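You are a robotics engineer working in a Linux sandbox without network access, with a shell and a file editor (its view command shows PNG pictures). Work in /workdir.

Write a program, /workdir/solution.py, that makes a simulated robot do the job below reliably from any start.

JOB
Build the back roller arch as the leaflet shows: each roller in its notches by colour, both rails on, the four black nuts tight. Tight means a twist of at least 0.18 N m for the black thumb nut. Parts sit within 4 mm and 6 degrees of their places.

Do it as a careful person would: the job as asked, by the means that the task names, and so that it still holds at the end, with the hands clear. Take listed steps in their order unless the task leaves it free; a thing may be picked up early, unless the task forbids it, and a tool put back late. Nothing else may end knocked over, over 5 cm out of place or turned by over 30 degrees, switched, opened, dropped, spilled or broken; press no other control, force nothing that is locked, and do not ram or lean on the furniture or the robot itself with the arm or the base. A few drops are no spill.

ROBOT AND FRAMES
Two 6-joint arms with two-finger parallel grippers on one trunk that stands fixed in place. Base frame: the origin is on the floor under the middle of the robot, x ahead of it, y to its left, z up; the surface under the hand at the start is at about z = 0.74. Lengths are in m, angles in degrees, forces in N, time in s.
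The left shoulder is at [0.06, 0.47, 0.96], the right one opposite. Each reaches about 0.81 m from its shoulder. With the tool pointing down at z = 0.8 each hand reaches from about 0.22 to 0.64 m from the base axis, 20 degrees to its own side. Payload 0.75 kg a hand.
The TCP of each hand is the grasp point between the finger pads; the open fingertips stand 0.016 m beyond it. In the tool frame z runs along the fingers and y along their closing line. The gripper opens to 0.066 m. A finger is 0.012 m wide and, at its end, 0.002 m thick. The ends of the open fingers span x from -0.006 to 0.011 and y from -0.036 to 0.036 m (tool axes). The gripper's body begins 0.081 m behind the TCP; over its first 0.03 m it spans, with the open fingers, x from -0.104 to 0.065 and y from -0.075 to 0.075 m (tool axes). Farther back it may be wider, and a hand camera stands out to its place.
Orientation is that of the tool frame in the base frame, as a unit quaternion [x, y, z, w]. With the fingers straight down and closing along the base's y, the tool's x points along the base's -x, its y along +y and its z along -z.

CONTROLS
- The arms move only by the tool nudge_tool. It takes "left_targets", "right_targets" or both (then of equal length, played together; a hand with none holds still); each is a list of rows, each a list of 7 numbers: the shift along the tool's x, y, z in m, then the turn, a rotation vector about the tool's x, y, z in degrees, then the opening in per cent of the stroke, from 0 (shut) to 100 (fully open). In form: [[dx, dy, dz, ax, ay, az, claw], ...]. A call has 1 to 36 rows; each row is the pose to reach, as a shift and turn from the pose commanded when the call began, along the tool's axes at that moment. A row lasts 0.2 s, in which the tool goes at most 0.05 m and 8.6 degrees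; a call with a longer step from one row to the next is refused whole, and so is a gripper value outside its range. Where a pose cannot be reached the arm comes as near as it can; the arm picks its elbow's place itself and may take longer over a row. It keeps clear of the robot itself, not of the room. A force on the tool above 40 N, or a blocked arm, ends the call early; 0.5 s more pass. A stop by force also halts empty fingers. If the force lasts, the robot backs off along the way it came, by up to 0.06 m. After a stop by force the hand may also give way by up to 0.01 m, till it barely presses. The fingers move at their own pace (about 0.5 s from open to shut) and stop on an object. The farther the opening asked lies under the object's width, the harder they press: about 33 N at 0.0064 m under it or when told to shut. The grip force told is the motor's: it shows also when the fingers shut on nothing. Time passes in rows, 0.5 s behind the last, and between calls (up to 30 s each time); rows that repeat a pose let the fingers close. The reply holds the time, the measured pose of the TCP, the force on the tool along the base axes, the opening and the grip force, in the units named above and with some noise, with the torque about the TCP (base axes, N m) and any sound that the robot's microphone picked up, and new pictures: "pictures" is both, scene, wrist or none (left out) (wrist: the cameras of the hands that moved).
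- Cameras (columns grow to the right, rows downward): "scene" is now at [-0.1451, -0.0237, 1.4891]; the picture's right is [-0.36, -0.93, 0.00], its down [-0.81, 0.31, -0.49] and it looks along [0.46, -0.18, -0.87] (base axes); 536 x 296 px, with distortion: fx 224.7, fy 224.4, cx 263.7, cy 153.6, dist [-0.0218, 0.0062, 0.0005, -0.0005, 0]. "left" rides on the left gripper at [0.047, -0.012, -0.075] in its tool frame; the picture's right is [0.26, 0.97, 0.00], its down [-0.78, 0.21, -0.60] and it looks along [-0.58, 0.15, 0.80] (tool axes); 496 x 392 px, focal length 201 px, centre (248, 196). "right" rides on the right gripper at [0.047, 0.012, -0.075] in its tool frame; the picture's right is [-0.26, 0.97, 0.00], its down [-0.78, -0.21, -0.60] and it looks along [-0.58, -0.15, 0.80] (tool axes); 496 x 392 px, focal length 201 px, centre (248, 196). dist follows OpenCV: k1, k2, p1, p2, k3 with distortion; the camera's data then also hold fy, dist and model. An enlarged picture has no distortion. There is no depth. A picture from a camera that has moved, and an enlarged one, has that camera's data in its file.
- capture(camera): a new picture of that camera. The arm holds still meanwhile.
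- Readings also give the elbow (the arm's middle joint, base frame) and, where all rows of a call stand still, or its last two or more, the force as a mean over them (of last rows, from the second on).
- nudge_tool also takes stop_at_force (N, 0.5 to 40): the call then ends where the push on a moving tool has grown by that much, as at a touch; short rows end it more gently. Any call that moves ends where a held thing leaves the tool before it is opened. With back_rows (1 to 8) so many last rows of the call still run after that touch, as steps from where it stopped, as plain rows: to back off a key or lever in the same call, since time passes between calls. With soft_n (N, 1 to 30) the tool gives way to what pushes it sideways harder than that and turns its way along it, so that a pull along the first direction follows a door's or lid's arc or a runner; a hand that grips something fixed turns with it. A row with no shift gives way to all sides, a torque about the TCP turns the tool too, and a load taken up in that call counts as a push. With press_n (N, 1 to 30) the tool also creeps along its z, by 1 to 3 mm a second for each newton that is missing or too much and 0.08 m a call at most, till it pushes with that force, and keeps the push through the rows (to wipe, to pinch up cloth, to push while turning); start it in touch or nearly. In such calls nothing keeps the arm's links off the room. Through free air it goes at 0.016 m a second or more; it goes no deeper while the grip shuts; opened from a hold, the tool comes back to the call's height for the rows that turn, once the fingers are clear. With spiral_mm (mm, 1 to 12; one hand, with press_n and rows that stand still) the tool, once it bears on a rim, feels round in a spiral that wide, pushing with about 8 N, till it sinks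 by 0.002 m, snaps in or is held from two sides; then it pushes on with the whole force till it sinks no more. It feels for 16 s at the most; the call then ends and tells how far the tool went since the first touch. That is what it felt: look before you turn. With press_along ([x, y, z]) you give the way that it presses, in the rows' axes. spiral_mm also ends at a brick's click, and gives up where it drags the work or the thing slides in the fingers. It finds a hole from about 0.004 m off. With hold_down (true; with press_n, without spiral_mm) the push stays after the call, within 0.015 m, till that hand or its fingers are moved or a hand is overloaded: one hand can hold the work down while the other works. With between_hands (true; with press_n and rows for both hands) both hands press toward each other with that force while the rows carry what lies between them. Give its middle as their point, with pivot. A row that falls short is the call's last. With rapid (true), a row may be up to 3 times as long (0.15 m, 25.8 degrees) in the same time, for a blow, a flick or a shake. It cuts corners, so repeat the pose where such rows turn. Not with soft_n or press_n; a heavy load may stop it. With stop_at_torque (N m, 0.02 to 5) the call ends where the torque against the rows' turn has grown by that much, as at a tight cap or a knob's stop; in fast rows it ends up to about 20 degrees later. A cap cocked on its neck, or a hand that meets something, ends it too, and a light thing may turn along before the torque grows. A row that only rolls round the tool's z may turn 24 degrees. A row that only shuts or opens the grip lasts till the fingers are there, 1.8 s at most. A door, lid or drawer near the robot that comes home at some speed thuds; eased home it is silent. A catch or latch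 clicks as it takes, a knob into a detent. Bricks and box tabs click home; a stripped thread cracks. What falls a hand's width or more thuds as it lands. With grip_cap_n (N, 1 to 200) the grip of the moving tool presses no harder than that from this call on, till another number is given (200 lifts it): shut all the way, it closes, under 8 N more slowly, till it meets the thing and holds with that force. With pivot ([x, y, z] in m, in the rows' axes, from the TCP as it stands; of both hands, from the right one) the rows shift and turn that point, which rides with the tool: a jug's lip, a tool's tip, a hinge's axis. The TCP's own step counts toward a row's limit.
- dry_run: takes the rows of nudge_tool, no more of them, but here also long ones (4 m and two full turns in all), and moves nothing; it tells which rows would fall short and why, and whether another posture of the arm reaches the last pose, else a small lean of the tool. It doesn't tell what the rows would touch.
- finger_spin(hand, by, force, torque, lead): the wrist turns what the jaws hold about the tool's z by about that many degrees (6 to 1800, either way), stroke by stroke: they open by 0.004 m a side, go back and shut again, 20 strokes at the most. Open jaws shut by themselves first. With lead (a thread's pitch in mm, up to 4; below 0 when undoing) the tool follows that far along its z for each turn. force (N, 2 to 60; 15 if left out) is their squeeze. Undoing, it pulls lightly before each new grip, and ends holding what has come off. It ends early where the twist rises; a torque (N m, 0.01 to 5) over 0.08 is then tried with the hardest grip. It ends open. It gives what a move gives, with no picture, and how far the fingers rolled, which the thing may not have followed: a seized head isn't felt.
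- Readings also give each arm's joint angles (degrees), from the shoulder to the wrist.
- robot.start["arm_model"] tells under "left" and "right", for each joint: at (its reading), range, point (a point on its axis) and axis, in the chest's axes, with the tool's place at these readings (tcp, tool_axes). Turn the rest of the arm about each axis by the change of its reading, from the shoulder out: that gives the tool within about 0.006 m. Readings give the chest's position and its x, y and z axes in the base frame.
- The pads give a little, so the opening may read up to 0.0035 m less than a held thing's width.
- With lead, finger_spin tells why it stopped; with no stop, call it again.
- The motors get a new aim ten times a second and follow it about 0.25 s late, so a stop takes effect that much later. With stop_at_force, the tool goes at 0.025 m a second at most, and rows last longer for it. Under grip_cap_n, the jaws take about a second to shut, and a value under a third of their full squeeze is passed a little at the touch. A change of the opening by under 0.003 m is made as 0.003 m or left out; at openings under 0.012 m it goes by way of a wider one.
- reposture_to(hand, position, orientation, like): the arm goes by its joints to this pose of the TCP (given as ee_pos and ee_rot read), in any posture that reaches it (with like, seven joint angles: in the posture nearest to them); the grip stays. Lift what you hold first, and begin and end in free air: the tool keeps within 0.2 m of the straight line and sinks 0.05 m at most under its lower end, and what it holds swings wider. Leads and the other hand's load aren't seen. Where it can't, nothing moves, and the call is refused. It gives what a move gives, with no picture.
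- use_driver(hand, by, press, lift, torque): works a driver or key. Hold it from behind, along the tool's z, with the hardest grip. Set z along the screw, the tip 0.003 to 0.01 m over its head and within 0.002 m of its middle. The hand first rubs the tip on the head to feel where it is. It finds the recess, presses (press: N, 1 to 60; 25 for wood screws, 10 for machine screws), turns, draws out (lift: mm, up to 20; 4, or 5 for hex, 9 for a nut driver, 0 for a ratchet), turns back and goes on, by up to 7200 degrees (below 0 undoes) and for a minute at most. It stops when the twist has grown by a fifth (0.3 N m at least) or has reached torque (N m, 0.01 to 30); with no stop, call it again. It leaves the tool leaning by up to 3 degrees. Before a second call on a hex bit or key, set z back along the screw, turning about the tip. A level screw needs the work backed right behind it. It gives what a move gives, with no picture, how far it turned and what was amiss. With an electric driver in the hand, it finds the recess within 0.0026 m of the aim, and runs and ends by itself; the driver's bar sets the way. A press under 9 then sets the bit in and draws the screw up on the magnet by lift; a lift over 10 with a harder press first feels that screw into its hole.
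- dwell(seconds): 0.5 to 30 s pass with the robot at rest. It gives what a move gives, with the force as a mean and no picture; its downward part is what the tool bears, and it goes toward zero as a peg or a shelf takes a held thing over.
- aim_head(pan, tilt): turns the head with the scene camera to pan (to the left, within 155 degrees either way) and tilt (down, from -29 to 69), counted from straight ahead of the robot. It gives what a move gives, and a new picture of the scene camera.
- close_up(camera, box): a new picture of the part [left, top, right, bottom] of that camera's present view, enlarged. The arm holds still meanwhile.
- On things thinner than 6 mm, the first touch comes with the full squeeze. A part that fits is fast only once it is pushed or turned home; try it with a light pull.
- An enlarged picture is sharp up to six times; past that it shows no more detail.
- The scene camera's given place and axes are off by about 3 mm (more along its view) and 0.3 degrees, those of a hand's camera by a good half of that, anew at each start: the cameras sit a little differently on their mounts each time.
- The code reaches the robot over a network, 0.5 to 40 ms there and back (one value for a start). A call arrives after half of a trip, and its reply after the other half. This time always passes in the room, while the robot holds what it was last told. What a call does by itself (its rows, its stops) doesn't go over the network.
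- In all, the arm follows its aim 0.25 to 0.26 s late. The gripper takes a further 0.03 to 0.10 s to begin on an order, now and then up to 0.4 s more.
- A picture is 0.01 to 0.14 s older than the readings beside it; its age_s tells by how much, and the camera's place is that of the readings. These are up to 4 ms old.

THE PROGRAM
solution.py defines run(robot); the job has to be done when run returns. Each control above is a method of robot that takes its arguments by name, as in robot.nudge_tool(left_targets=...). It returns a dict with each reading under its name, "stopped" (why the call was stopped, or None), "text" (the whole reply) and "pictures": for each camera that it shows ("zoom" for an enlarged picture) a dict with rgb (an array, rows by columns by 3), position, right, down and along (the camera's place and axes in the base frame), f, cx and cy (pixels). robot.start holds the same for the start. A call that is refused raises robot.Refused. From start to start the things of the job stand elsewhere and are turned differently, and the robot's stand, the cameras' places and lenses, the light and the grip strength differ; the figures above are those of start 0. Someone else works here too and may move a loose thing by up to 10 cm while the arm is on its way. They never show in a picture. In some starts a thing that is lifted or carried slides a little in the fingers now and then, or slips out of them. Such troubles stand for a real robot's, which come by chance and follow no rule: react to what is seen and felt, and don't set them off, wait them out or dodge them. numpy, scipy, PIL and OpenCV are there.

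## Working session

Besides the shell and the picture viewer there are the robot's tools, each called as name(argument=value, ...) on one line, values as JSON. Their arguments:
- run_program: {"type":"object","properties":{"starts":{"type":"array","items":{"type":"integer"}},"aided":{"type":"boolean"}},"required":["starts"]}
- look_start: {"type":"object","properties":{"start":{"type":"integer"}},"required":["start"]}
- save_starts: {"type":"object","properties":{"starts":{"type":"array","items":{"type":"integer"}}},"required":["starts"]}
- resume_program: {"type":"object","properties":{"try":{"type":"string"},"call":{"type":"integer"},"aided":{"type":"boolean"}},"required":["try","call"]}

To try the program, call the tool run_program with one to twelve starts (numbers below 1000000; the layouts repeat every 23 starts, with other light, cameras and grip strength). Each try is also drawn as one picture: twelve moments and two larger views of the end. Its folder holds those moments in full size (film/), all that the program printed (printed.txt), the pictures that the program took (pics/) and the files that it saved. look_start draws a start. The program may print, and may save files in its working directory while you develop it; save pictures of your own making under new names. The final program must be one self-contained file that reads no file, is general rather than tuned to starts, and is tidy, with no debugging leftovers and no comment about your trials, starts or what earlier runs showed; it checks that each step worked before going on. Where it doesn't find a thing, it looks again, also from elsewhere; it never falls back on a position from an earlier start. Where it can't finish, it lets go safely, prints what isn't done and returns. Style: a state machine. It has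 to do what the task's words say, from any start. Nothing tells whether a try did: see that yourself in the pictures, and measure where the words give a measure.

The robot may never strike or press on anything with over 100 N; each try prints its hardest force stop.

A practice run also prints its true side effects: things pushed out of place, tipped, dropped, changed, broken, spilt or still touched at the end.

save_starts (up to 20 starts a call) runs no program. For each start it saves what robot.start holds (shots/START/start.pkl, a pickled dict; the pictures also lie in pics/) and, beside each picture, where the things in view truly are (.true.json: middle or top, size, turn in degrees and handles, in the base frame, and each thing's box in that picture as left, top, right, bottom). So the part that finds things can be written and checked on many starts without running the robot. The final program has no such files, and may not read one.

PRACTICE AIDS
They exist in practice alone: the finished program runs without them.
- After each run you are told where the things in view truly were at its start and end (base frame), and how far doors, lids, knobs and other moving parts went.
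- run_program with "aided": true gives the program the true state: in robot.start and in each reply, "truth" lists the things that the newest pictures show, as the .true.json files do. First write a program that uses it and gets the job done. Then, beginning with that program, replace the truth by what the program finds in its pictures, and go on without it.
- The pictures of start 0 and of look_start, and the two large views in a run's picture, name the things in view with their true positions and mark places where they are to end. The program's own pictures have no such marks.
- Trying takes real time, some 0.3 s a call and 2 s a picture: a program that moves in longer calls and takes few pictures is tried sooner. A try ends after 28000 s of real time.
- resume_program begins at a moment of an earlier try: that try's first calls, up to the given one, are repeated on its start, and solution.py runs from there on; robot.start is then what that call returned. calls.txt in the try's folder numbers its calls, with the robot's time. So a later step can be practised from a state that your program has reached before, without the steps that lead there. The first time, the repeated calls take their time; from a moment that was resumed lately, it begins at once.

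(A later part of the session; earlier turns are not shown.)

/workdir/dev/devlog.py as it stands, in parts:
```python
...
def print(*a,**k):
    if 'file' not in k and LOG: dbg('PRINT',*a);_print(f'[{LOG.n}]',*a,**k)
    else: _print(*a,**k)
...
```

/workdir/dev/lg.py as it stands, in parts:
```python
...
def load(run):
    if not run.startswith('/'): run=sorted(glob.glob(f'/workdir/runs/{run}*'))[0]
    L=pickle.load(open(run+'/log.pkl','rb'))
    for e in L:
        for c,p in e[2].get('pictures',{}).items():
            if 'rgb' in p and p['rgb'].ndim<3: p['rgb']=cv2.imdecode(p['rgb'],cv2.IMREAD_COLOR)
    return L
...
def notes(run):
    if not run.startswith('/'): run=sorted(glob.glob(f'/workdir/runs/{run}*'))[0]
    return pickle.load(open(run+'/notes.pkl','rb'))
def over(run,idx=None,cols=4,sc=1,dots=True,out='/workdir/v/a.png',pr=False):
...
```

```bash
cd /workdir/runs; ls 017_start6; cat 017_start6/printed.txt | cut -c1-200 | head -60; grep -n -v "regrip\|Skill.sight" 017_start6/dbg.txt | cut -c1-210 | sed -n 1,110p
```

```text
calls.txt
dbg.txt
film
film.png
log.pkl
notes.pkl
pics
printed.txt
solution.py
[68]    !! stopped 68 stopped in row 8 (right hand): the held thing left the tool; the commanded pose is now the measured one
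[68] Trouble: stopped in row 8 (right hand): the held thing left the tool; the commanded pose is now the measured one
[205] Trouble: the beige roller lies beside its notches
[235] Trouble: the beige roller lies beside its notches
[255] Trouble: the beige roller is not between the fingers
[280] Trouble: a pose is out of reach
[375]    !! stopped 375 stopped in row 5 (left hand): the held thing left the tool; the commanded pose is now the measured one
[375] Trouble: stopped in row 5 (left hand): the held thing left the tool; the commanded pose is now the measured one
[486]    !! stopped 486 stopped in row 4 (left hand): the torque grew by the amount asked; the commanded pose is now the measured one
[494]    !! stopped 494 stopped in row 3 (left hand): the torque grew by the amount asked; the commanded pose is now the measured one
[614]    !! stopped 614 stopped in row 26 (left hand): the torque grew by the amount asked; the commanded pose is now the measured one
[666]    !! stopped 666 stopped in row 3 (right hand): the torque grew by the amount asked; the commanded pose is now the measured one
[675] Trouble: the nut is not on its stud
[692] Trouble: the nut is not on its stud
[702] Trouble: the nut is not where it was
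[888]    !! stopped 888 stopped in row 19 (right hand): the torque grew by the amount asked; the commanded pose is now the measured one
[939]    !! stopped 939 stopped in row 12 (left hand): the torque grew by the amount asked; the commanded pose is now the measured one
[1039]    !! stopped 1039 stopped in row 22 (left hand): the torque grew by the amount asked; the commanded pose is now the measured one
[1198]    !! stopped 1198 stopped in row 34 (right hand): the torque grew by the amount asked; the commanded pose is now the measured one
[1215] The arch is built.
[1215] t 2594.6 cpu 171
1:[6 t12] Bench.look_from_head missing []
2:[6 t12] FrameShift.best_place [570.61  -5.76 741.61  -0.13  -0.04  87.08] [534.61 -11.76 740.     0.     0.    91.08]
6:[16 t38] Skill.pick frame right 15.70 [569.57  -7.13 741.63]
7:[18 t40] Skill.follow_held [0.74 0.75] in hand [ 1.7  -0.05  2.01] d [ 0.3 -2.4 -0.6  0.2 -0.3  0. ] miss [0.]
9:[23 t48] FrameShift.work [539.09 -18.37 740.06  -0.02  -0.13  90.95]
10:[23 t48] RollerFit.plan left black roller left 15.00 -15.00 0.00
14:[40 t82] Skill.pick black roller left 43.10 [391.48 129.13 768.93]
15:[42 t85] Skill.follow_held [0.85 0.9 ] in hand [-0.71 -0.01  0.54] d [ 0.5  0.7  0.6 -0.2 -0.1  0.9] miss [125.3 148.   34.7 127.9 148.   33. ]
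16:[44 t93] Skill.follow_held [0.86 0.86] in hand [-4.61 -0.01  2.41] d [ 0.   0.1 -0.4 -0.3  0.  -0.1] miss [ 2.1 -9.7 55.2  2.8 -9.7 55.4]
17:[49 t100] Skill.follow_held [0.84 0.84] in hand [-4.65 -0.02  2.63] d [ 0.   0.1 -0.2 -0.1 -0.  -0. ] miss [ 1.1 -0.9 18.8  1.5 -0.9 18.1]
18:[51 t102] Skill.follow_held [0.83 0.84] in hand [-4.61 -0.02  2.61] d [-0.  -0.   0.1 -0.  -0.   0. ] miss [0.7 0.5 0.7 0.9 0.5 0.3]
19:[56 t110] SEATED left black roller [0.86 0.79] [-0.3  0.3  0.1  0.1  0.   0.1]
20:[56 t110] RollerFit.plan right black roller right 20.00 15.00 0.00
24:[67 t137] Skill.pick black roller right 42.80 [391.25 -96.35 766.99]
25:[68 t140] PRINT    !! stopped 68 stopped in row 8 (right hand): the held thing left the tool; the commanded pose is now the measured one
26:[68 t140] PRINT Trouble: stopped in row 8 (right hand): the held thing left the tool; the commanded pose is now the measured one
27:[75 t151] Bench.look_from_head missing []
28:[75 t151] RollerFit.plan right black roller right 10.00 15.00 0.00
32:[83 t171] Skill.pick black roller right 42.80 [407.4  -97.77 767.71]
33:[85 t174] Skill.follow_held [0.75 0.73] in hand [ 0.14 -0.03  2.35] d [ 0.   0.9  0.   3.1 -0.   0.5] miss [-51.3 129.   34.  -50.2 129.   33.2]
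34:[88 t185] Skill.follow_held [0.69 0.73] in hand [ 2.5  -0.15  3.38] d [-0.1  1.4 -1.6 -1.3  0.   0.2] miss [ 2.6  8.7 56.2  4.2  8.8 53.6]
35:[94 t193] Skill.follow_held [0.71 0.67] in hand [ 2.47 -0.11  3.45] d [-0.  0. -0. -0.  0.  0.] miss [-0.8  0.4 19.3 -0.5  0.4 19. ]
36:[96 t196] Skill.follow_held [0.76 0.77] in hand [2.59 0.35 3.42] d [-0.7 -0.1 -0.2 -0.5  1.   0.4] miss [ 0.1  0.5 -0.2  0.9  0.5 -1.2]
37:[101 t203] SEATED right black roller [0.67 0.63] [ 1.   0.9 -0.9 -0.  -0.   0.5]
38:[101 t203] RollerFit.plan right teal roller right 10.00 15.00 0.00
42:[109 t217] Skill.pick teal roller right 42.80 [ 394.16 -150.15  768.66]
43:[111 t220] Skill.follow_held [0.76 0.69] in hand [-0.84  0.01  1.68] d [ 0.  -0.9 -1.2  0.1 -0.  -0. ] miss [-60.5 145.3  42.3 -59.3 145.3  41.2]
44:[113 t225] Skill.follow_held [0.66 0.72] in hand [-0.61  0.08  1.38] d [ 0.1  0.2  0.1  0.6 -0.  -0.1] miss [ 2.6  2.7 53.4  3.4  2.7 51.6]
45:[119 t233] Skill.follow_held [0.69 0.76] in hand [-0.21  0.12  0.93] d [ 0.1  0.5  0.5  0.1 -0.   0. ] miss [-1.5  2.5 17.3 -0.9  2.5 16.6]
46:[122 t236] Skill.follow_held [0.68 0.78] in hand [-0.03  0.13  0.79] d [ 0.   0.2  0.1  0.1 -0.   0. ] miss [ 0.3  0.7 18.4  0.4  0.7 18. ]
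47:[124 t240] Skill.follow_held [0.72 0.77] in hand [0.1  0.15 0.71] d [ 0.   0.1 -0.1  0.4 -0.  -0. ] miss [-0.1 -0.5  2.   0.1 -0.5  1.3]
48:[129 t246] SEATED right teal roller [0.67 0.75] [-0.1  1.1  2.6  1.4 -0.   1. ]
49:[129 t246] RollerFit.plan left teal roller left 10.00 -15.00 -10.00
53:[138 t269] Skill.pick teal roller left 42.30 [388.02  72.37 768.87]
54:[140 t272] Skill.follow_held [0.86 0.88] in hand [ 0.   -0.18  1.14] d [ 0.2 -0.5 -0.1 -0.   0.1  1. ] miss [ 16.5 148.8  42.6  20.7 148.8  41.9]
55:[142 t277] Skill.follow_held [0.84 0.87] in hand [-0.03 -0.17  1.38] d [-0.1 -0.1 -0.3  0.3 -0.  -0.1] miss [-1.2  1.1 54.9 -2.1  1.1 53.6]
56:[144 t280] Skill.follow_held [0.85 0.9 ] in hand [ 0.04 -0.18  1.31] d [-0.   0.1  0.   0.2  0.  -0.1] miss [ 0.5 -0.6 19.   0.4 -0.6 18.5]
57:[146 t283] Skill.follow_held [0.83 0.89] in hand [ 0.06 -0.18  1.33] d [-0.   0.  -0.2  0.4 -0.  -0.1] miss [-0.3  0.5  1.1 -0.3  0.5  0.6]
58:[151 t291] SEATED left teal roller [0.86 0.89] [0.1 0.3 0.8 0.2 0.  0.1]
59:[151 t291] RollerFit.plan left beige roller left 10.00 -15.00 0.00
63:[158 t303] Skill.pick beige roller left 42.80 [389.01  17.   769.18]
64:[160 t306] Skill.follow_held [0.89 0.9 ] in hand [-0.65 -0.1   0.3 ] d [-0.3 -0.7 -0.2 -0.6 -0.  -0.4] miss [-85.  148.   60.  -83.1 148.   59.6]
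65:[162 t311] Skill.follow_held [0.86 0.92] in hand [-0.62 -0.13  0.39] d [-0.   0.  -0.2  0.4 -0.   0. ] miss [ 0.1  2.  55.8  0.2  2.  54.7]
66:[168 t320] Skill.follow_held [0.84 0.94] in hand [-0.59 -0.14  0.22] d [-0.   0.1  0.1  0.1 -0.  -0. ] miss [ 0.2 -0.8 19.7  0.4 -0.8 20. ]
67:[170 t322] Skill.follow_held [0.81 0.89] in hand [-0.62 -0.14  0.21] d [ 0.  -0.  -0.1  0.2  0.   0. ] miss [ 0.1 -0.2  1.2  0.3 -0.2  0.9]
68:[175 t329] SEATED left beige roller [0.86 0.89] [ 0.8  0.   1.3  0.2  0.  -0.1]
69:[175 t329] RollerFit.plan right beige roller right 10.00 15.00 0.00
73:[185 t355] Skill.pick beige roller right 42.80 [390.35 -38.04 768.99]
74:[187 t358] Skill.follow_held [0.71 0.76] in hand [ 0.18 -0.05  2.6 ] d [-0.4 -0.4  0.2 -0.3  0.1 -0.7] miss [ 99.5 148.   59.9 101.2 148.   60.2]
75:[189 t363] Skill.follow_held [0.7  0.82] in hand [0.67 0.12 2.37] d [ 0.2  0.5 -1.3  3.4 -0.2 -0.1] miss [ 1.8 -0.2 56.3  3.9  0.  49.1]
76:[191 t366] Skill.follow_held [0.67 0.83] in hand [0.71 0.14 2.14] d [ 0.   0.1  0.3 -0.2 -0.   0.1] miss [ 0.6 -0.8 19.2  0.4 -0.8 19.5]
77:[193 t369] Skill.follow_held [0.66 0.8 ] in hand [1.23 0.24 0.56] d [ 0.4  1.   4.3 -6.4 -0.2  0.6] miss [ 0.2 -0.   2.6 -2.1  0.7 14.7]
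78:[198 t376] Skill.follow_held [0.72 0.81] in hand [1.15 0.23 0.66] d [ 0.  -0.1 -0.1  0.2  0.   0.1] miss [ 0.6 -0.2 19.3  1.  -0.2 19.1]
79:[200 t379] Skill.follow_held [0.71 0.73] in hand [1.24 0.22 0.77] d [ 0.   0.1 -0.2  0.1  0.   0. ] miss [0.2 0.4 2.1 0.2 0.4 1.7]
80:[205 t386] PRINT Trouble: the beige roller lies beside its notches
81:[210 t394] Bench.look_from_head missing []
82:[210 t394] RollerFit.plan right beige roller right 10.00 15.00 20.00
86:[221 t416] Skill.pick beige roller right 42.30 [ 536.47 -137.28  771.93]
87:[223 t418] Skill.follow_held [0.72 0.78] in hand [-0.8   0.09  4.72] d [ 1.5 -2.8 -2.6 -1.3 -0.1  0.4] miss [ 1.7  3.1 61.5  2.3  3.1 59.5]
88:[225 t422] Skill.follow_held [0.68 0.82] in hand [-0.82  0.09  4.66] d [-0. -0.  0.  0.  0.  0.] miss [ 2.6  2.9 54.6  2.8  2.9 54.1]
89:[228 t427] Skill.follow_held [0.7  0.81] in hand [-0.74  0.09  4.37] d [-0.1  0.1  0.3 -0.2  0.   0. ] miss [ 0.8  0.7 19.7  1.3  0.7 20.3]
90:[230 t430] Skill.follow_held [0.7  0.76] in hand [-0.51  0.1   4.34] d [ 0.1  0.2 -0.1  0.2 -0.   0.1] miss [0.3 0.1 1.8 0.4 0.1 1.5]
91:[235 t437] PRINT Trouble: the beige roller lies beside its notches
92:[240 t445] Bench.look_from_head missing []
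93:[240 t445] RollerFit.plan right beige roller right 20.00 15.00 0.00
97:[255 t473] PRINT Trouble: the beige roller is not between the fingers
98:[262 t484] Bench.look_from_head missing []
99:[262 t484] RailFit.plan far rail right 30.80
103:[278 t512] Skill.pick rail right 15.10 [ 522.79 -262.92  739.97]
104:[280 t514] Skill.follow_held [ nan 0.81] in hand [-0.17 -0.24  2.31] d [-1.2  1.3 -0.5  1.7 -0.4 -0.3] miss [ 441.8   83.7    8.2   67.7 -243.5    8. ]
105:[280 t514] PRINT Trouble: a pose is out of reach
106:[287 t526] Bench.look_from_head missing []
107:[287 t526] RailFit.plan far rail right 30.80
111:[298 t549] Skill.pick rail right 15.10 [ 522.41 -262.99  739.87]
112:[300 t552] Skill.follow_held [ nan 0.81] in hand [ 0.43 -0.22  1.23] d [-1.   0.5  6.1  1.7  2.2 -0. ] miss [ 438.4   84.3   24.    65.3 -242.8    8.4]
113:[304 t569] Skill.follow_held [0.7  0.83] in hand [ 0.58 -0.36  1.61] d [ 0.5 -0.1 -7.2  0.2 -2.6  0.1] miss [-2.3 -2.2 35.1 -2.9 -0.7 54.8]
114:[309 t578] Skill.follow_held [0.79 0.8 ] in hand [ 0.89 -0.43  1.59] d [ 0.5  0.2 -3.7 -1.6 -1.3 -0.1] miss [-1.  -1.5 26.5 -2.2 -0.5 53.8]
115:[312 t582] Skill.follow_held [0.79 0.78] in hand [ 0.85 -0.42  1.66] d [ 0.  -0.1 -0.3 -0.1 -0.1  0. ] miss [ 0.8  1.1 28.2  0.8  0.  33.4]
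116:[316 t584] Skill.follow_held [0.86 0.86] in hand [ 0.85 -0.42  1.59] d [ 0.   0.1  1.9  0.   0.7 -0. ] miss [ 0.5 -2.8 23.7  0.5 -2.5 26.8]
117:[320 t586] Skill.follow_held [0.86 0.81] in hand [ 0.85 -0.41  1.66] d [-0.1 -0.2  0.1  0.1  0.1  0. ] miss [-1.  -1.3 22.8 -1.1 -1.8 28.5]
118:[324 t589] Skill.follow_held [0.85 0.79] in hand [ 0.87 -0.4   1.69] d [ 0.   0.3 -0.1 -0.  -0.  -0.1] miss [-0.6 -0.9 21.8 -0.6 -1.1 28.1]
119:[328 t591] Skill.follow_held [0.83 0.82] in hand [ 0.89 -0.39  1.63] d [ 0.1  0.  -0.3 -0.1 -0.2  0. ] miss [-0.   2.5 23.8 -0.1  1.7 29.5]
120:[332 t594] Skill.follow_held [0.84 0.85] in hand [ 0.88 -0.39  1.56] d [ 0.   0.4  0.4  0.1  0.1 -0.1] miss [-1.7 -2.  24.3 -1.7 -0.7 29.8]
121:[335 t597] Skill.follow_held [0.84 0.81] in hand [ 0.86 -0.39  1.63] d [-0.1 -0.4 -0.2  0.  -0.   0.1] miss [-0.7 -1.4  9.4 -1.  -1.3 23.5]
122:[338 t599] Skill.follow_held [0.83 0.83] in hand [ 0.83 -0.39  1.66] d [-0.  -0.1 -0.7  0.  -0.2  0. ] miss [-0.8 -1.5  7.9 -1.1 -1.1 23. ]
123:[341 t601] Skill.follow_held [0.83 0.8 ] in hand [ 0.85 -0.39  1.71] d [ 0.   0.1 -0.5  0.  -0.2 -0. ] miss [-0.7 -1.5  6.8 -1.1 -1.8 23. ]
124:[344 t604] Skill.follow_held [0.84 0.82] in hand [ 0.81 -0.39  1.76] d [-0.1 -0.1 -0.5  0.1 -0.2  0. ] miss [-1.  -1.6  8.2 -1.3 -0.8 23.3]
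125:[347 t606] Skill.follow_held [0.83 0.82] in hand [ 1.09 -0.32  1.42] d [ 0.6 -0.1 -3.2 -0.2 -1.4  0. ] miss [-0.4 -1.4  6.8 -1.1 -1.  28.2]
126:[350 t609] Skill.follow_held [0.83 0.76] in hand [ 1.01 -0.32  1.55] d [-0.1  0.2  0.  -0.1  0.  -0. ] miss [-1.4 -0.1 12.3 -1.7  0.4 27. ]
127:[353 t612] Skill.follow_held [0.85 0.81] in hand [ 1.07 -0.34  1.79] d [-0.1 -0.2 -0.4  0.1 -0.1  0.1] miss [-0.6 -1.5  3.7 -0.6 -1.1  8.9]
128:[356 t615] Skill.follow_held [0.84 0.82] in hand [ 0.96 -0.33  1.84] d [-0.2  0.   0.7  0.1  0.3  0. ] miss [-1.2 -1.6  5.  -1.2 -0.3  3.7]
129:[361 t621] SEATED far rail [0.78 0.75] [  -0.2    0.3    0.1    0.    -0.8 -179.9]
130:[361 t621] RailFit.plan near rail left 20.80
134:[372 t651] Skill.pick rail left 15.10 [504.87 201.86 740.25]
135:[374 t653] Skill.follow_held [ nan 0.95] in hand [0.77 0.03 0.26] d [-0.1  0.7  4.3 -0.5  1.1 -0.3] miss [ 372.1 -186.    19.4   47.8  144.     9.8]
136:[375 t655] PRINT    !! stopped 375 stopped in row 5 (left hand): the held thing left the tool; the commanded pose is now the measured one
137:[375 t655] PRINT Trouble: stopped in row 5 (left hand): the held thing left the tool; the commanded pose is now the measured one
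138:[381 t664] Bench.look_from_head missing []
139:[381 t664] RailFit.plan near rail left 20.80
143:[394 t690] Skill.pick rail left 15.10 [505.77 203.59 740.52]
144:[396 t692] Skill.follow_held [ nan 0.98] in hand [ 0.17  0.02 -0.38] d [ 0.   0.2  3.9 -1.1  1.1 -0.1] miss [ 378.7 -186.4   19.5   49.7  143.7   10.7]
145:[399 t705] Skill.follow_held [0.89 0.84] in hand [ 0.14  0.06 -0.43] d [ 0.1  0.   0.4 -0.2  0.1 -0. ] miss [-0.3 -0.8 48.4 -0.4  0.3 53.7]
146:[403 t713] Skill.follow_held [0.72 0.71] in hand [ 0.21  0.17 -0.02] d [ 0.2 -0.7 -4.3  0.2 -1.5  0.2] miss [-0.1 -1.8 40.3 -0.4  0.2 54.1]
147:[406 t716] Skill.follow_held [0.78 0.65] in hand [ 0.18  0.18 -0.13] d [ 0.  -0.1  0.3  0.   0.1  0. ] miss [-0.5  1.9 27.3 -0.5  0.8 32.6]
148:[410 t718] Skill.follow_held [0.74 0.7 ] in hand [ 0.25  0.18 -0.24] d [ 0.1  0.   0.1  0.1 -0.  -0. ] miss [ 0.  -0.7 24.  -0.   0.1 30.6]
149:[413 t721] Skill.follow_held [0.77 0.68] in hand [ 0.23  0.19 -0.36] d [ 0.  -0.2  0.6  0.   0.2  0. ] miss [ 0.7  0.5 13.   0.4  0.7 26. ]
150:[416 t723] Skill.follow_held [0.76 0.67] in hand [ 0.23  0.2  -0.43] d [ 0.  -0.3  0.   0.  -0.   0.1] miss [ 0.8 -1.4  7.2  0.4  0.1 23.3]
151:[419 t726] Skill.follow_held [0.75 0.67] in hand [ 0.29  0.21 -0.36] d [ 0.   0.1  0.   0.   0.  -0. ] miss [-0.2  0.3  6.2 -0.2  0.1 10.5]
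152:[422 t729] Skill.follow_held [0.74 0.7 ] in hand [ 0.6   0.23 -1.34] d [ 0.7  0.1 -0.1 -1.1 -0.4 -0.1] miss [ 0.8 -0.1  0.2  0.7 -0.1  4. ]
153:[427 t735] SEATED near rail [0.74 0.74] [ 0.2  0.2  0.  -0.1  0.  -0.1]
```

```bash
cd /workdir/dev; python3 -c "
from lg import *
import numpy as np
np.set_printoptions(suppress=True,linewidth=200,precision=2)
over('017_start6',[193,200,205,230,235,253],cols=3,pr=True)
N=notes('017_start6')
for n in N:
    if n[0]=='track' and n[1] in (205,235,208,209,210,238,239,240): print(n[1:])
"; grep -n -v "Skill.sight" ../runs/017_start6/dbg.txt | cut -c1-200 | awk -F'[][ ]' '$2>=640 && $2<=720'
```

```text
193 frame 0.63 178 [-0.3 -0.2 -0.1  0.   0.  -0.1] [0.1  0.2  0.22 0.05 0.05 0.09]
193 teal roller 0.85 21 [-0.6  0.1  0.2  0.1 -0.  -0. ] [0.28 0.22 0.44 0.27 0.11 0.29]
193 beige roller 0.8 87 [ 0.4  1.1  4.4 -6.4 -0.3  0.6] [0.08 0.18 0.18 0.26 2.85 0.13]
200 frame 0.68 186 [-0.2 -0.1  0.   0.  -0.  -0.1] [0.1  0.17 0.22 0.05 0.05 0.08]
200 teal roller 0.87 17 [-0.1 -0.1 -0.1  0.   0.   0.1] [0.41 0.2  0.47 0.27 0.11 0.35]
200 beige roller 0.76 83 [ 0.1  0.1 -0.4  0.6 -0.   0.1] [0.08 0.2  0.19 0.28 2.99 0.13]
205 frame 0.66 243 [ 1.7 -0.8 -0.2  0.   0.  -0.1] [0.12 0.17 0.3  0.06 0.05 0.08]
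205 teal roller 0.76 47 [-0.6  0.1  0.7 -0.  -0.   0.1] [0.16 0.24 0.38 0.25 0.11 0.2 ]
205 black roller 0.79 22 [-0.1  0.2 -0.1 -0.   0.   0.2] [0.5  0.28 0.33 0.26 0.11 0.41]
205 black roller 0.77 25 [ 0.   0.1 -0.  -0.1 -0.   0.3] [0.51 0.29 0.33 0.26 0.11 0.41]
205 beige roller 0.7 94 [-0.8  1.7  4.3  2.4 -0.   0.9] [0.1  0.28 0.39 0.39 0.11 0.18]
230 frame 0.68 182 [-0.  -0.2 -0.3  0.   0.  -0.1] [0.1  0.19 0.21 0.05 0.05 0.08]
230 teal roller 0.88 17 [ 0.  -0.6  0.3  0.  -0.   0.2] [0.43 0.26 0.47 0.28 0.11 0.34]
230 beige roller 0.77 78 [ 0.1  0.8  0.3  0.5 -0.3  0.3] [0.09 0.22 0.19 0.27 2.67 0.13]
235 frame 0.67 238 [ 0.8 -0.4 -0.1  0.   0.  -0. ] [0.11 0.18 0.29 0.05 0.05 0.08]
235 teal roller 0.77 48 [-0.7 -0.1  1.2  0.1 -0.   0.1] [0.16 0.25 0.35 0.26 0.11 0.21]
235 black roller 0.84 19 [-0.1 -0.2 -0.3 -0.1  0.   0.6] [0.53 0.36 0.34 0.28 0.11 0.39]
235 black roller 0.73 49 [-0.3  1.8  0.8 -0.2 -0.   1. ] [0.36 0.27 0.31 0.25 0.11 0.3 ]
235 beige roller 0.74 91 [-0.3  1.4  4.3  2.6 -0.   0.4] [0.1  0.29 0.38 0.38 0.11 0.17]
201:[640 t1257] Skill.pick nut right 24.40 [ 497.54 -338.65  739.37]
202:[642 t1260] Skill.follow_held [ nan 0.86] in hand [-0.67 -0.33  2.28] d [-0.3 -0.7 -0.6  5.  -0.6  0.1] miss [-163.2  113.2   11. ]
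203:[643 t1260] Skill.follow_held [0.86 0.72] in hand [-0.35 -0.3   1.79] d [ 0.   0.4  0.4 -0.3  0.1 -0. ] miss [-163.2  113.5   11.5]
204:[646 t1269] Skill.follow_held [0.78 0.8 ] in hand [-0.43 -0.32  1.81] d [-0.  -0.1 -0.   0.  -0.1  0. ] miss [-2.3  2.1 33. ]
205:[648 t1272] Skill.follow_held [0.84 0.79] in hand [-0.44 -0.33  1.87] d [-0.  -0.  -0.1  0.1 -0.   0. ] miss [-1.6  1.6 17.9]
206:[655 t1280] Skill.follow_held [0.85 0.8 ] in hand [-0.51 -0.33  1.87] d [ 0.  -0.1  0.  -0.1 -0.1  0. ] miss [-0.7 -1.4 16.9]
207:[662 t1289] Skill.follow_held [0.84 0.81] in hand [-0.48 -0.33  1.87] d [-0.  0. -0.  0.  0.  0.] miss [ 0.1  0.2 14.3]
208:[665 t1294] Skill.follow_held [0.81 0.71] in hand [-0.46 -0.31  1.61] d [ 0.1  0.8  0.3  3.9 -0.5 -0. ] miss [0.5 1.2 4.1]
209:[666 t1295] PRINT    !! stopped 666 stopped in row 3 (right hand): the torque grew by the amount asked; the commanded pose is now the measured one
210:[668 t1298] stroke right 15.00 94.12 130.00
211:[675 t1307] PRINT Trouble: the nut is not on its stud
212:[682 t1318] Bench.look_from_head missing []
213:[682 t1318] stroke right 15.00 83.91 110.00
214:[692 t1340] PRINT Trouble: the nut is not on its stud
215:[699 t1351] Bench.look_from_head missing []
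216:[699 t1351] NutFit.plan far right nut right 25.00 88.81 120.00
217:[702 t1362] PRINT Trouble: the nut is not where it was
218:[708 t1373] Bench.look_from_head missing []
219:[708 t1373] stroke right 15.00 78.78 100.00
220:[718 t1393] NutFit.regrip [0.67 0.74] [0.41 0.16 3.95] off [-2.3  0.3 -3.9 -0.   0.   0.1] 24.40 frame [540.3  -6.8  97.1]Traceback (most recent call last):
  File "<string>", line 5, in <module>
    over('017_start6',[193,200,205,230,235,253],cols=3,pr=True)
    ~~~~^^^^^^^^^^^^^^^^^^^^^^^^^^^^^^^^^^^^^^^^^^^^^^^^^^^^^^^
  File "/workdir/dev/lg.py", line 33, in over
    im=pic(L,i)['rgb'];im=cv2.resize(im,None,fx=sc,fy=sc,interpolation=cv2.INTER_CUBIC if sc>=1 else cv2.INTER_AREA);y=28
       ~~~^^^^^
  File "/workdir/dev/lg.py", line 9, in pic
    def pic(L,i): return list(L[i][2]['pictures'].values())[0]
                         ~~~~~~~~~~~~~~~~~~~~~~~~~~~~~~~~~~^^^
IndexError: list index out of range
```

View /workdir/v/a.png

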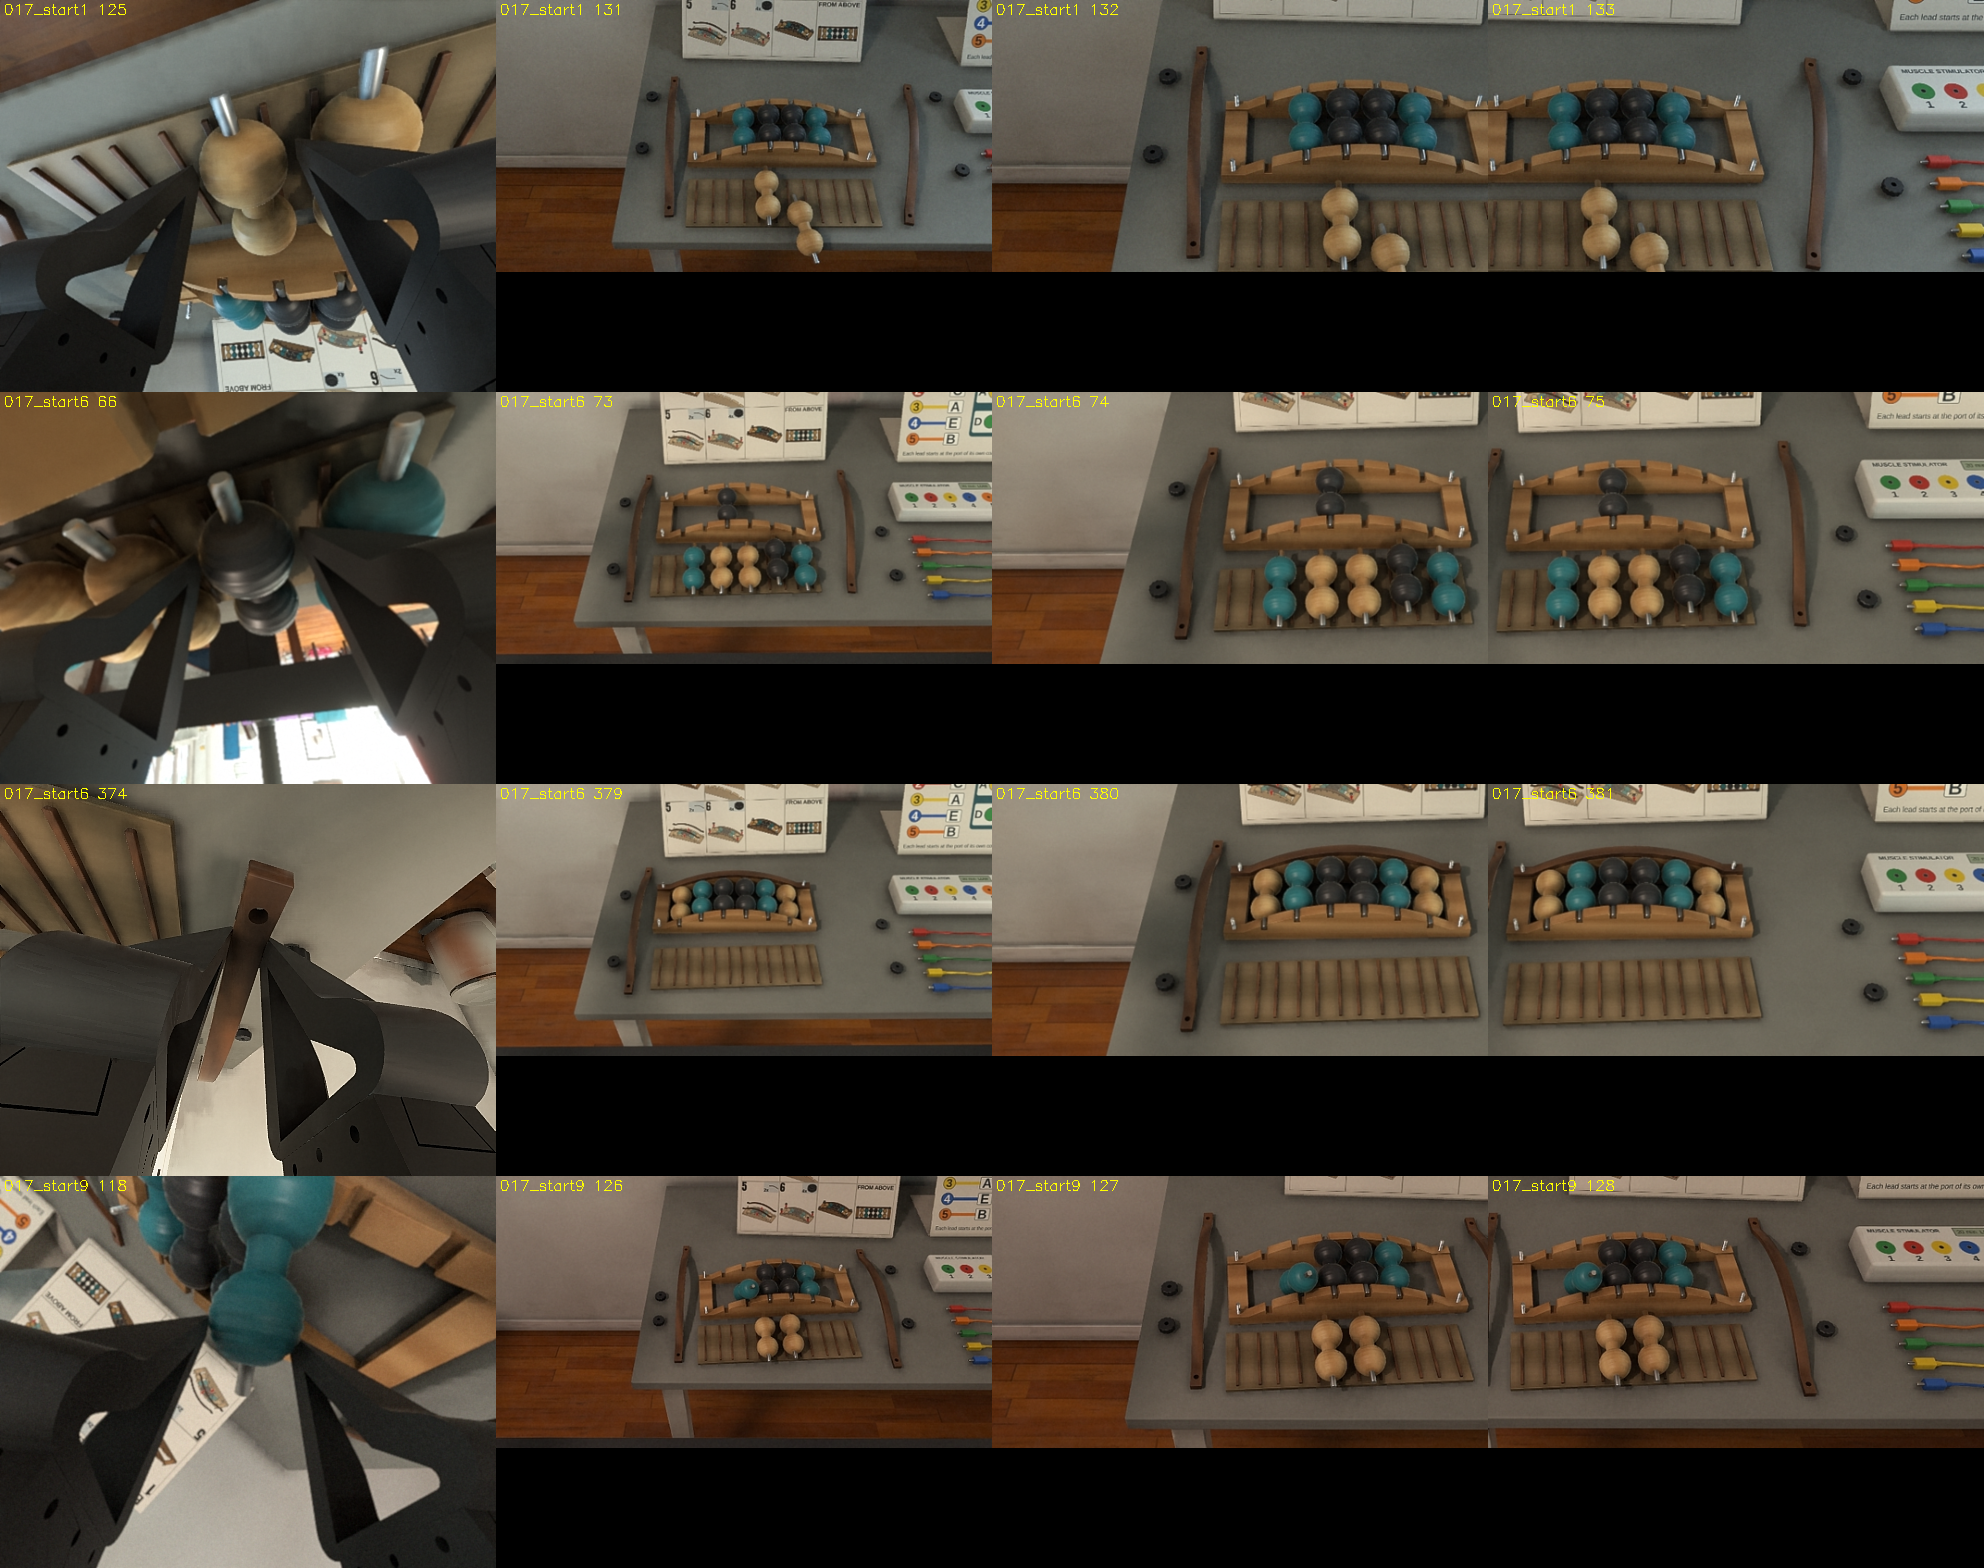

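```bash
cd /workdir/dev; python3 -c "
from lg import *
import numpy as np
np.set_printoptions(suppress=True,linewidth=200,precision=2)
L=load('017_start6')
print([i for i in range(240,256) if L[i][0]=='capture'],[i for i in range(660,720) if L[i][0] in('capture','close_up')])
over('017_start6',[193,200,205,235,665,671,688,702],cols=4)
for i in range(664,676): print(i,L[i][0],L[i][2].get('right_finger_gap'),L[i][2].get('right_ee_pos'),L[i][2].get('right_torque'),L[i][2].get('right_contact_force'))
"
```

```text
[242, 244, 251] [662, 665, 670, 680, 681, 682, 685, 687, 697, 698, 699, 702, 706, 707, 708, 711, 713]Traceback (most recent call last):
  File "<string>", line 7, in <module>
    over('017_start6',[193,200,205,235,665,671,688,702],cols=4)
    ~~~~^^^^^^^^^^^^^^^^^^^^^^^^^^^^^^^^^^^^^^^^^^^^^^^^^^^^^^^
  File "/workdir/dev/lg.py", line 33, in over
    im=pic(L,i)['rgb'];im=cv2.resize(im,None,fx=sc,fy=sc,interpolation=cv2.INTER_CUBIC if sc>=1 else cv2.INTER_AREA);y=28
       ~~~^^^^^
  File "/workdir/dev/lg.py", line 9, in pic
    def pic(L,i): return list(L[i][2]['pictures'].values())[0]
                         ~~~~~~~~~~~~~~~~~~~~~~~~~~~~~~~~~~^^^
IndexError: list index out of range
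```

```bash
cd /workdir/dev; python3 -c "
from lg import *
import numpy as np
np.set_printoptions(suppress=True,linewidth=200,precision=2)
L=load('017_start6')
over('017_start6',[193,205,251,665,670,687],cols=3)
for i in list(range(664,676))+list(range(686,693)): print(i,L[i][0],L[i][2].get('right_finger_gap'),L[i][2].get('right_ee_pos'),L[i][2].get('right_torque'),L[i][2].get('right_contact_force'))
"
```

```text
664 nudge_tool 0.0244 [0.6024, -0.1685, 0.8013] [0.07, -0.07, 0.04] [3.8, 2.9, 5.0]
665 capture None None None None
666 nudge_tool 0.0244 [0.6016, -0.1707, 0.8021] [0.24, -0.16, -0.09] [-6.9, -3.3, -3.4]
667 nudge_tool 0.0244 [0.6036, -0.1688, 0.8059] [0.0, -0.07, -0.01] [-9.4, -4.3, -5.0]
668 nudge_tool 0.0353 [0.6045, -0.1681, 0.8077] [-0.07, 0.02, 0.01] [-4.7, -1.6, -1.1]
669 nudge_tool 0.0353 [0.608, -0.1678, 0.8016] [-0.06, 0.09, 0.03] [8.3, 3.7, -1.3]
670 capture None None None None
671 nudge_tool 0.0353 [0.6086, -0.1661, 0.8068] [-0.06, 0.11, 0.07] [8.7, 3.8, -2.0]
672 nudge_tool 0.0356 [0.6089, -0.1663, 0.8105] [0.07, -0.07, -0.05] [-7.0, -3.0, -1.2]
673 nudge_tool 0.0353 [0.6087, -0.164, 0.8129] [0.02, -0.02, -0.06] [-7.0, -2.0, 0.0]
674 nudge_tool 0.0356 [0.6089, -0.1641, 0.8125] [0.03, 0.03, 0.02] [-3.4, -0.6, 0.1]
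675 nudge_tool 0.0 [0.6107, -0.1661, 0.8133] [0.02, 0.01, 0.0] [-2.7, -1.1, 0.4]
686 nudge_tool 0.035 [0.6192, -0.1637, 0.8135] [-0.1, 0.21, 0.05] [6.0, 3.7, 3.9]
687 capture None None None None
688 nudge_tool 0.035 [0.6193, -0.1638, 0.8146] [-0.07, 0.04, -0.01] [-4.2, -1.4, 0.1]
689 nudge_tool 0.035 [0.6199, -0.164, 0.8134] [-0.04, 0.25, 0.02] [7.4, 3.7, 5.8]
690 nudge_tool 0.035 [0.6184, -0.1647, 0.8131] [-0.15, 0.29, 0.08] [5.4, 1.6, 7.8]
691 nudge_tool 0.035 [0.618, -0.1648, 0.8132] [0.06, -0.09, -0.05] [-8.6, -3.3, 2.1]
692 nudge_tool 0.0 [0.6154, -0.1603, 0.8131] [-0.1, 0.21, 0.05] [3.5, 2.5, 5.2]
```

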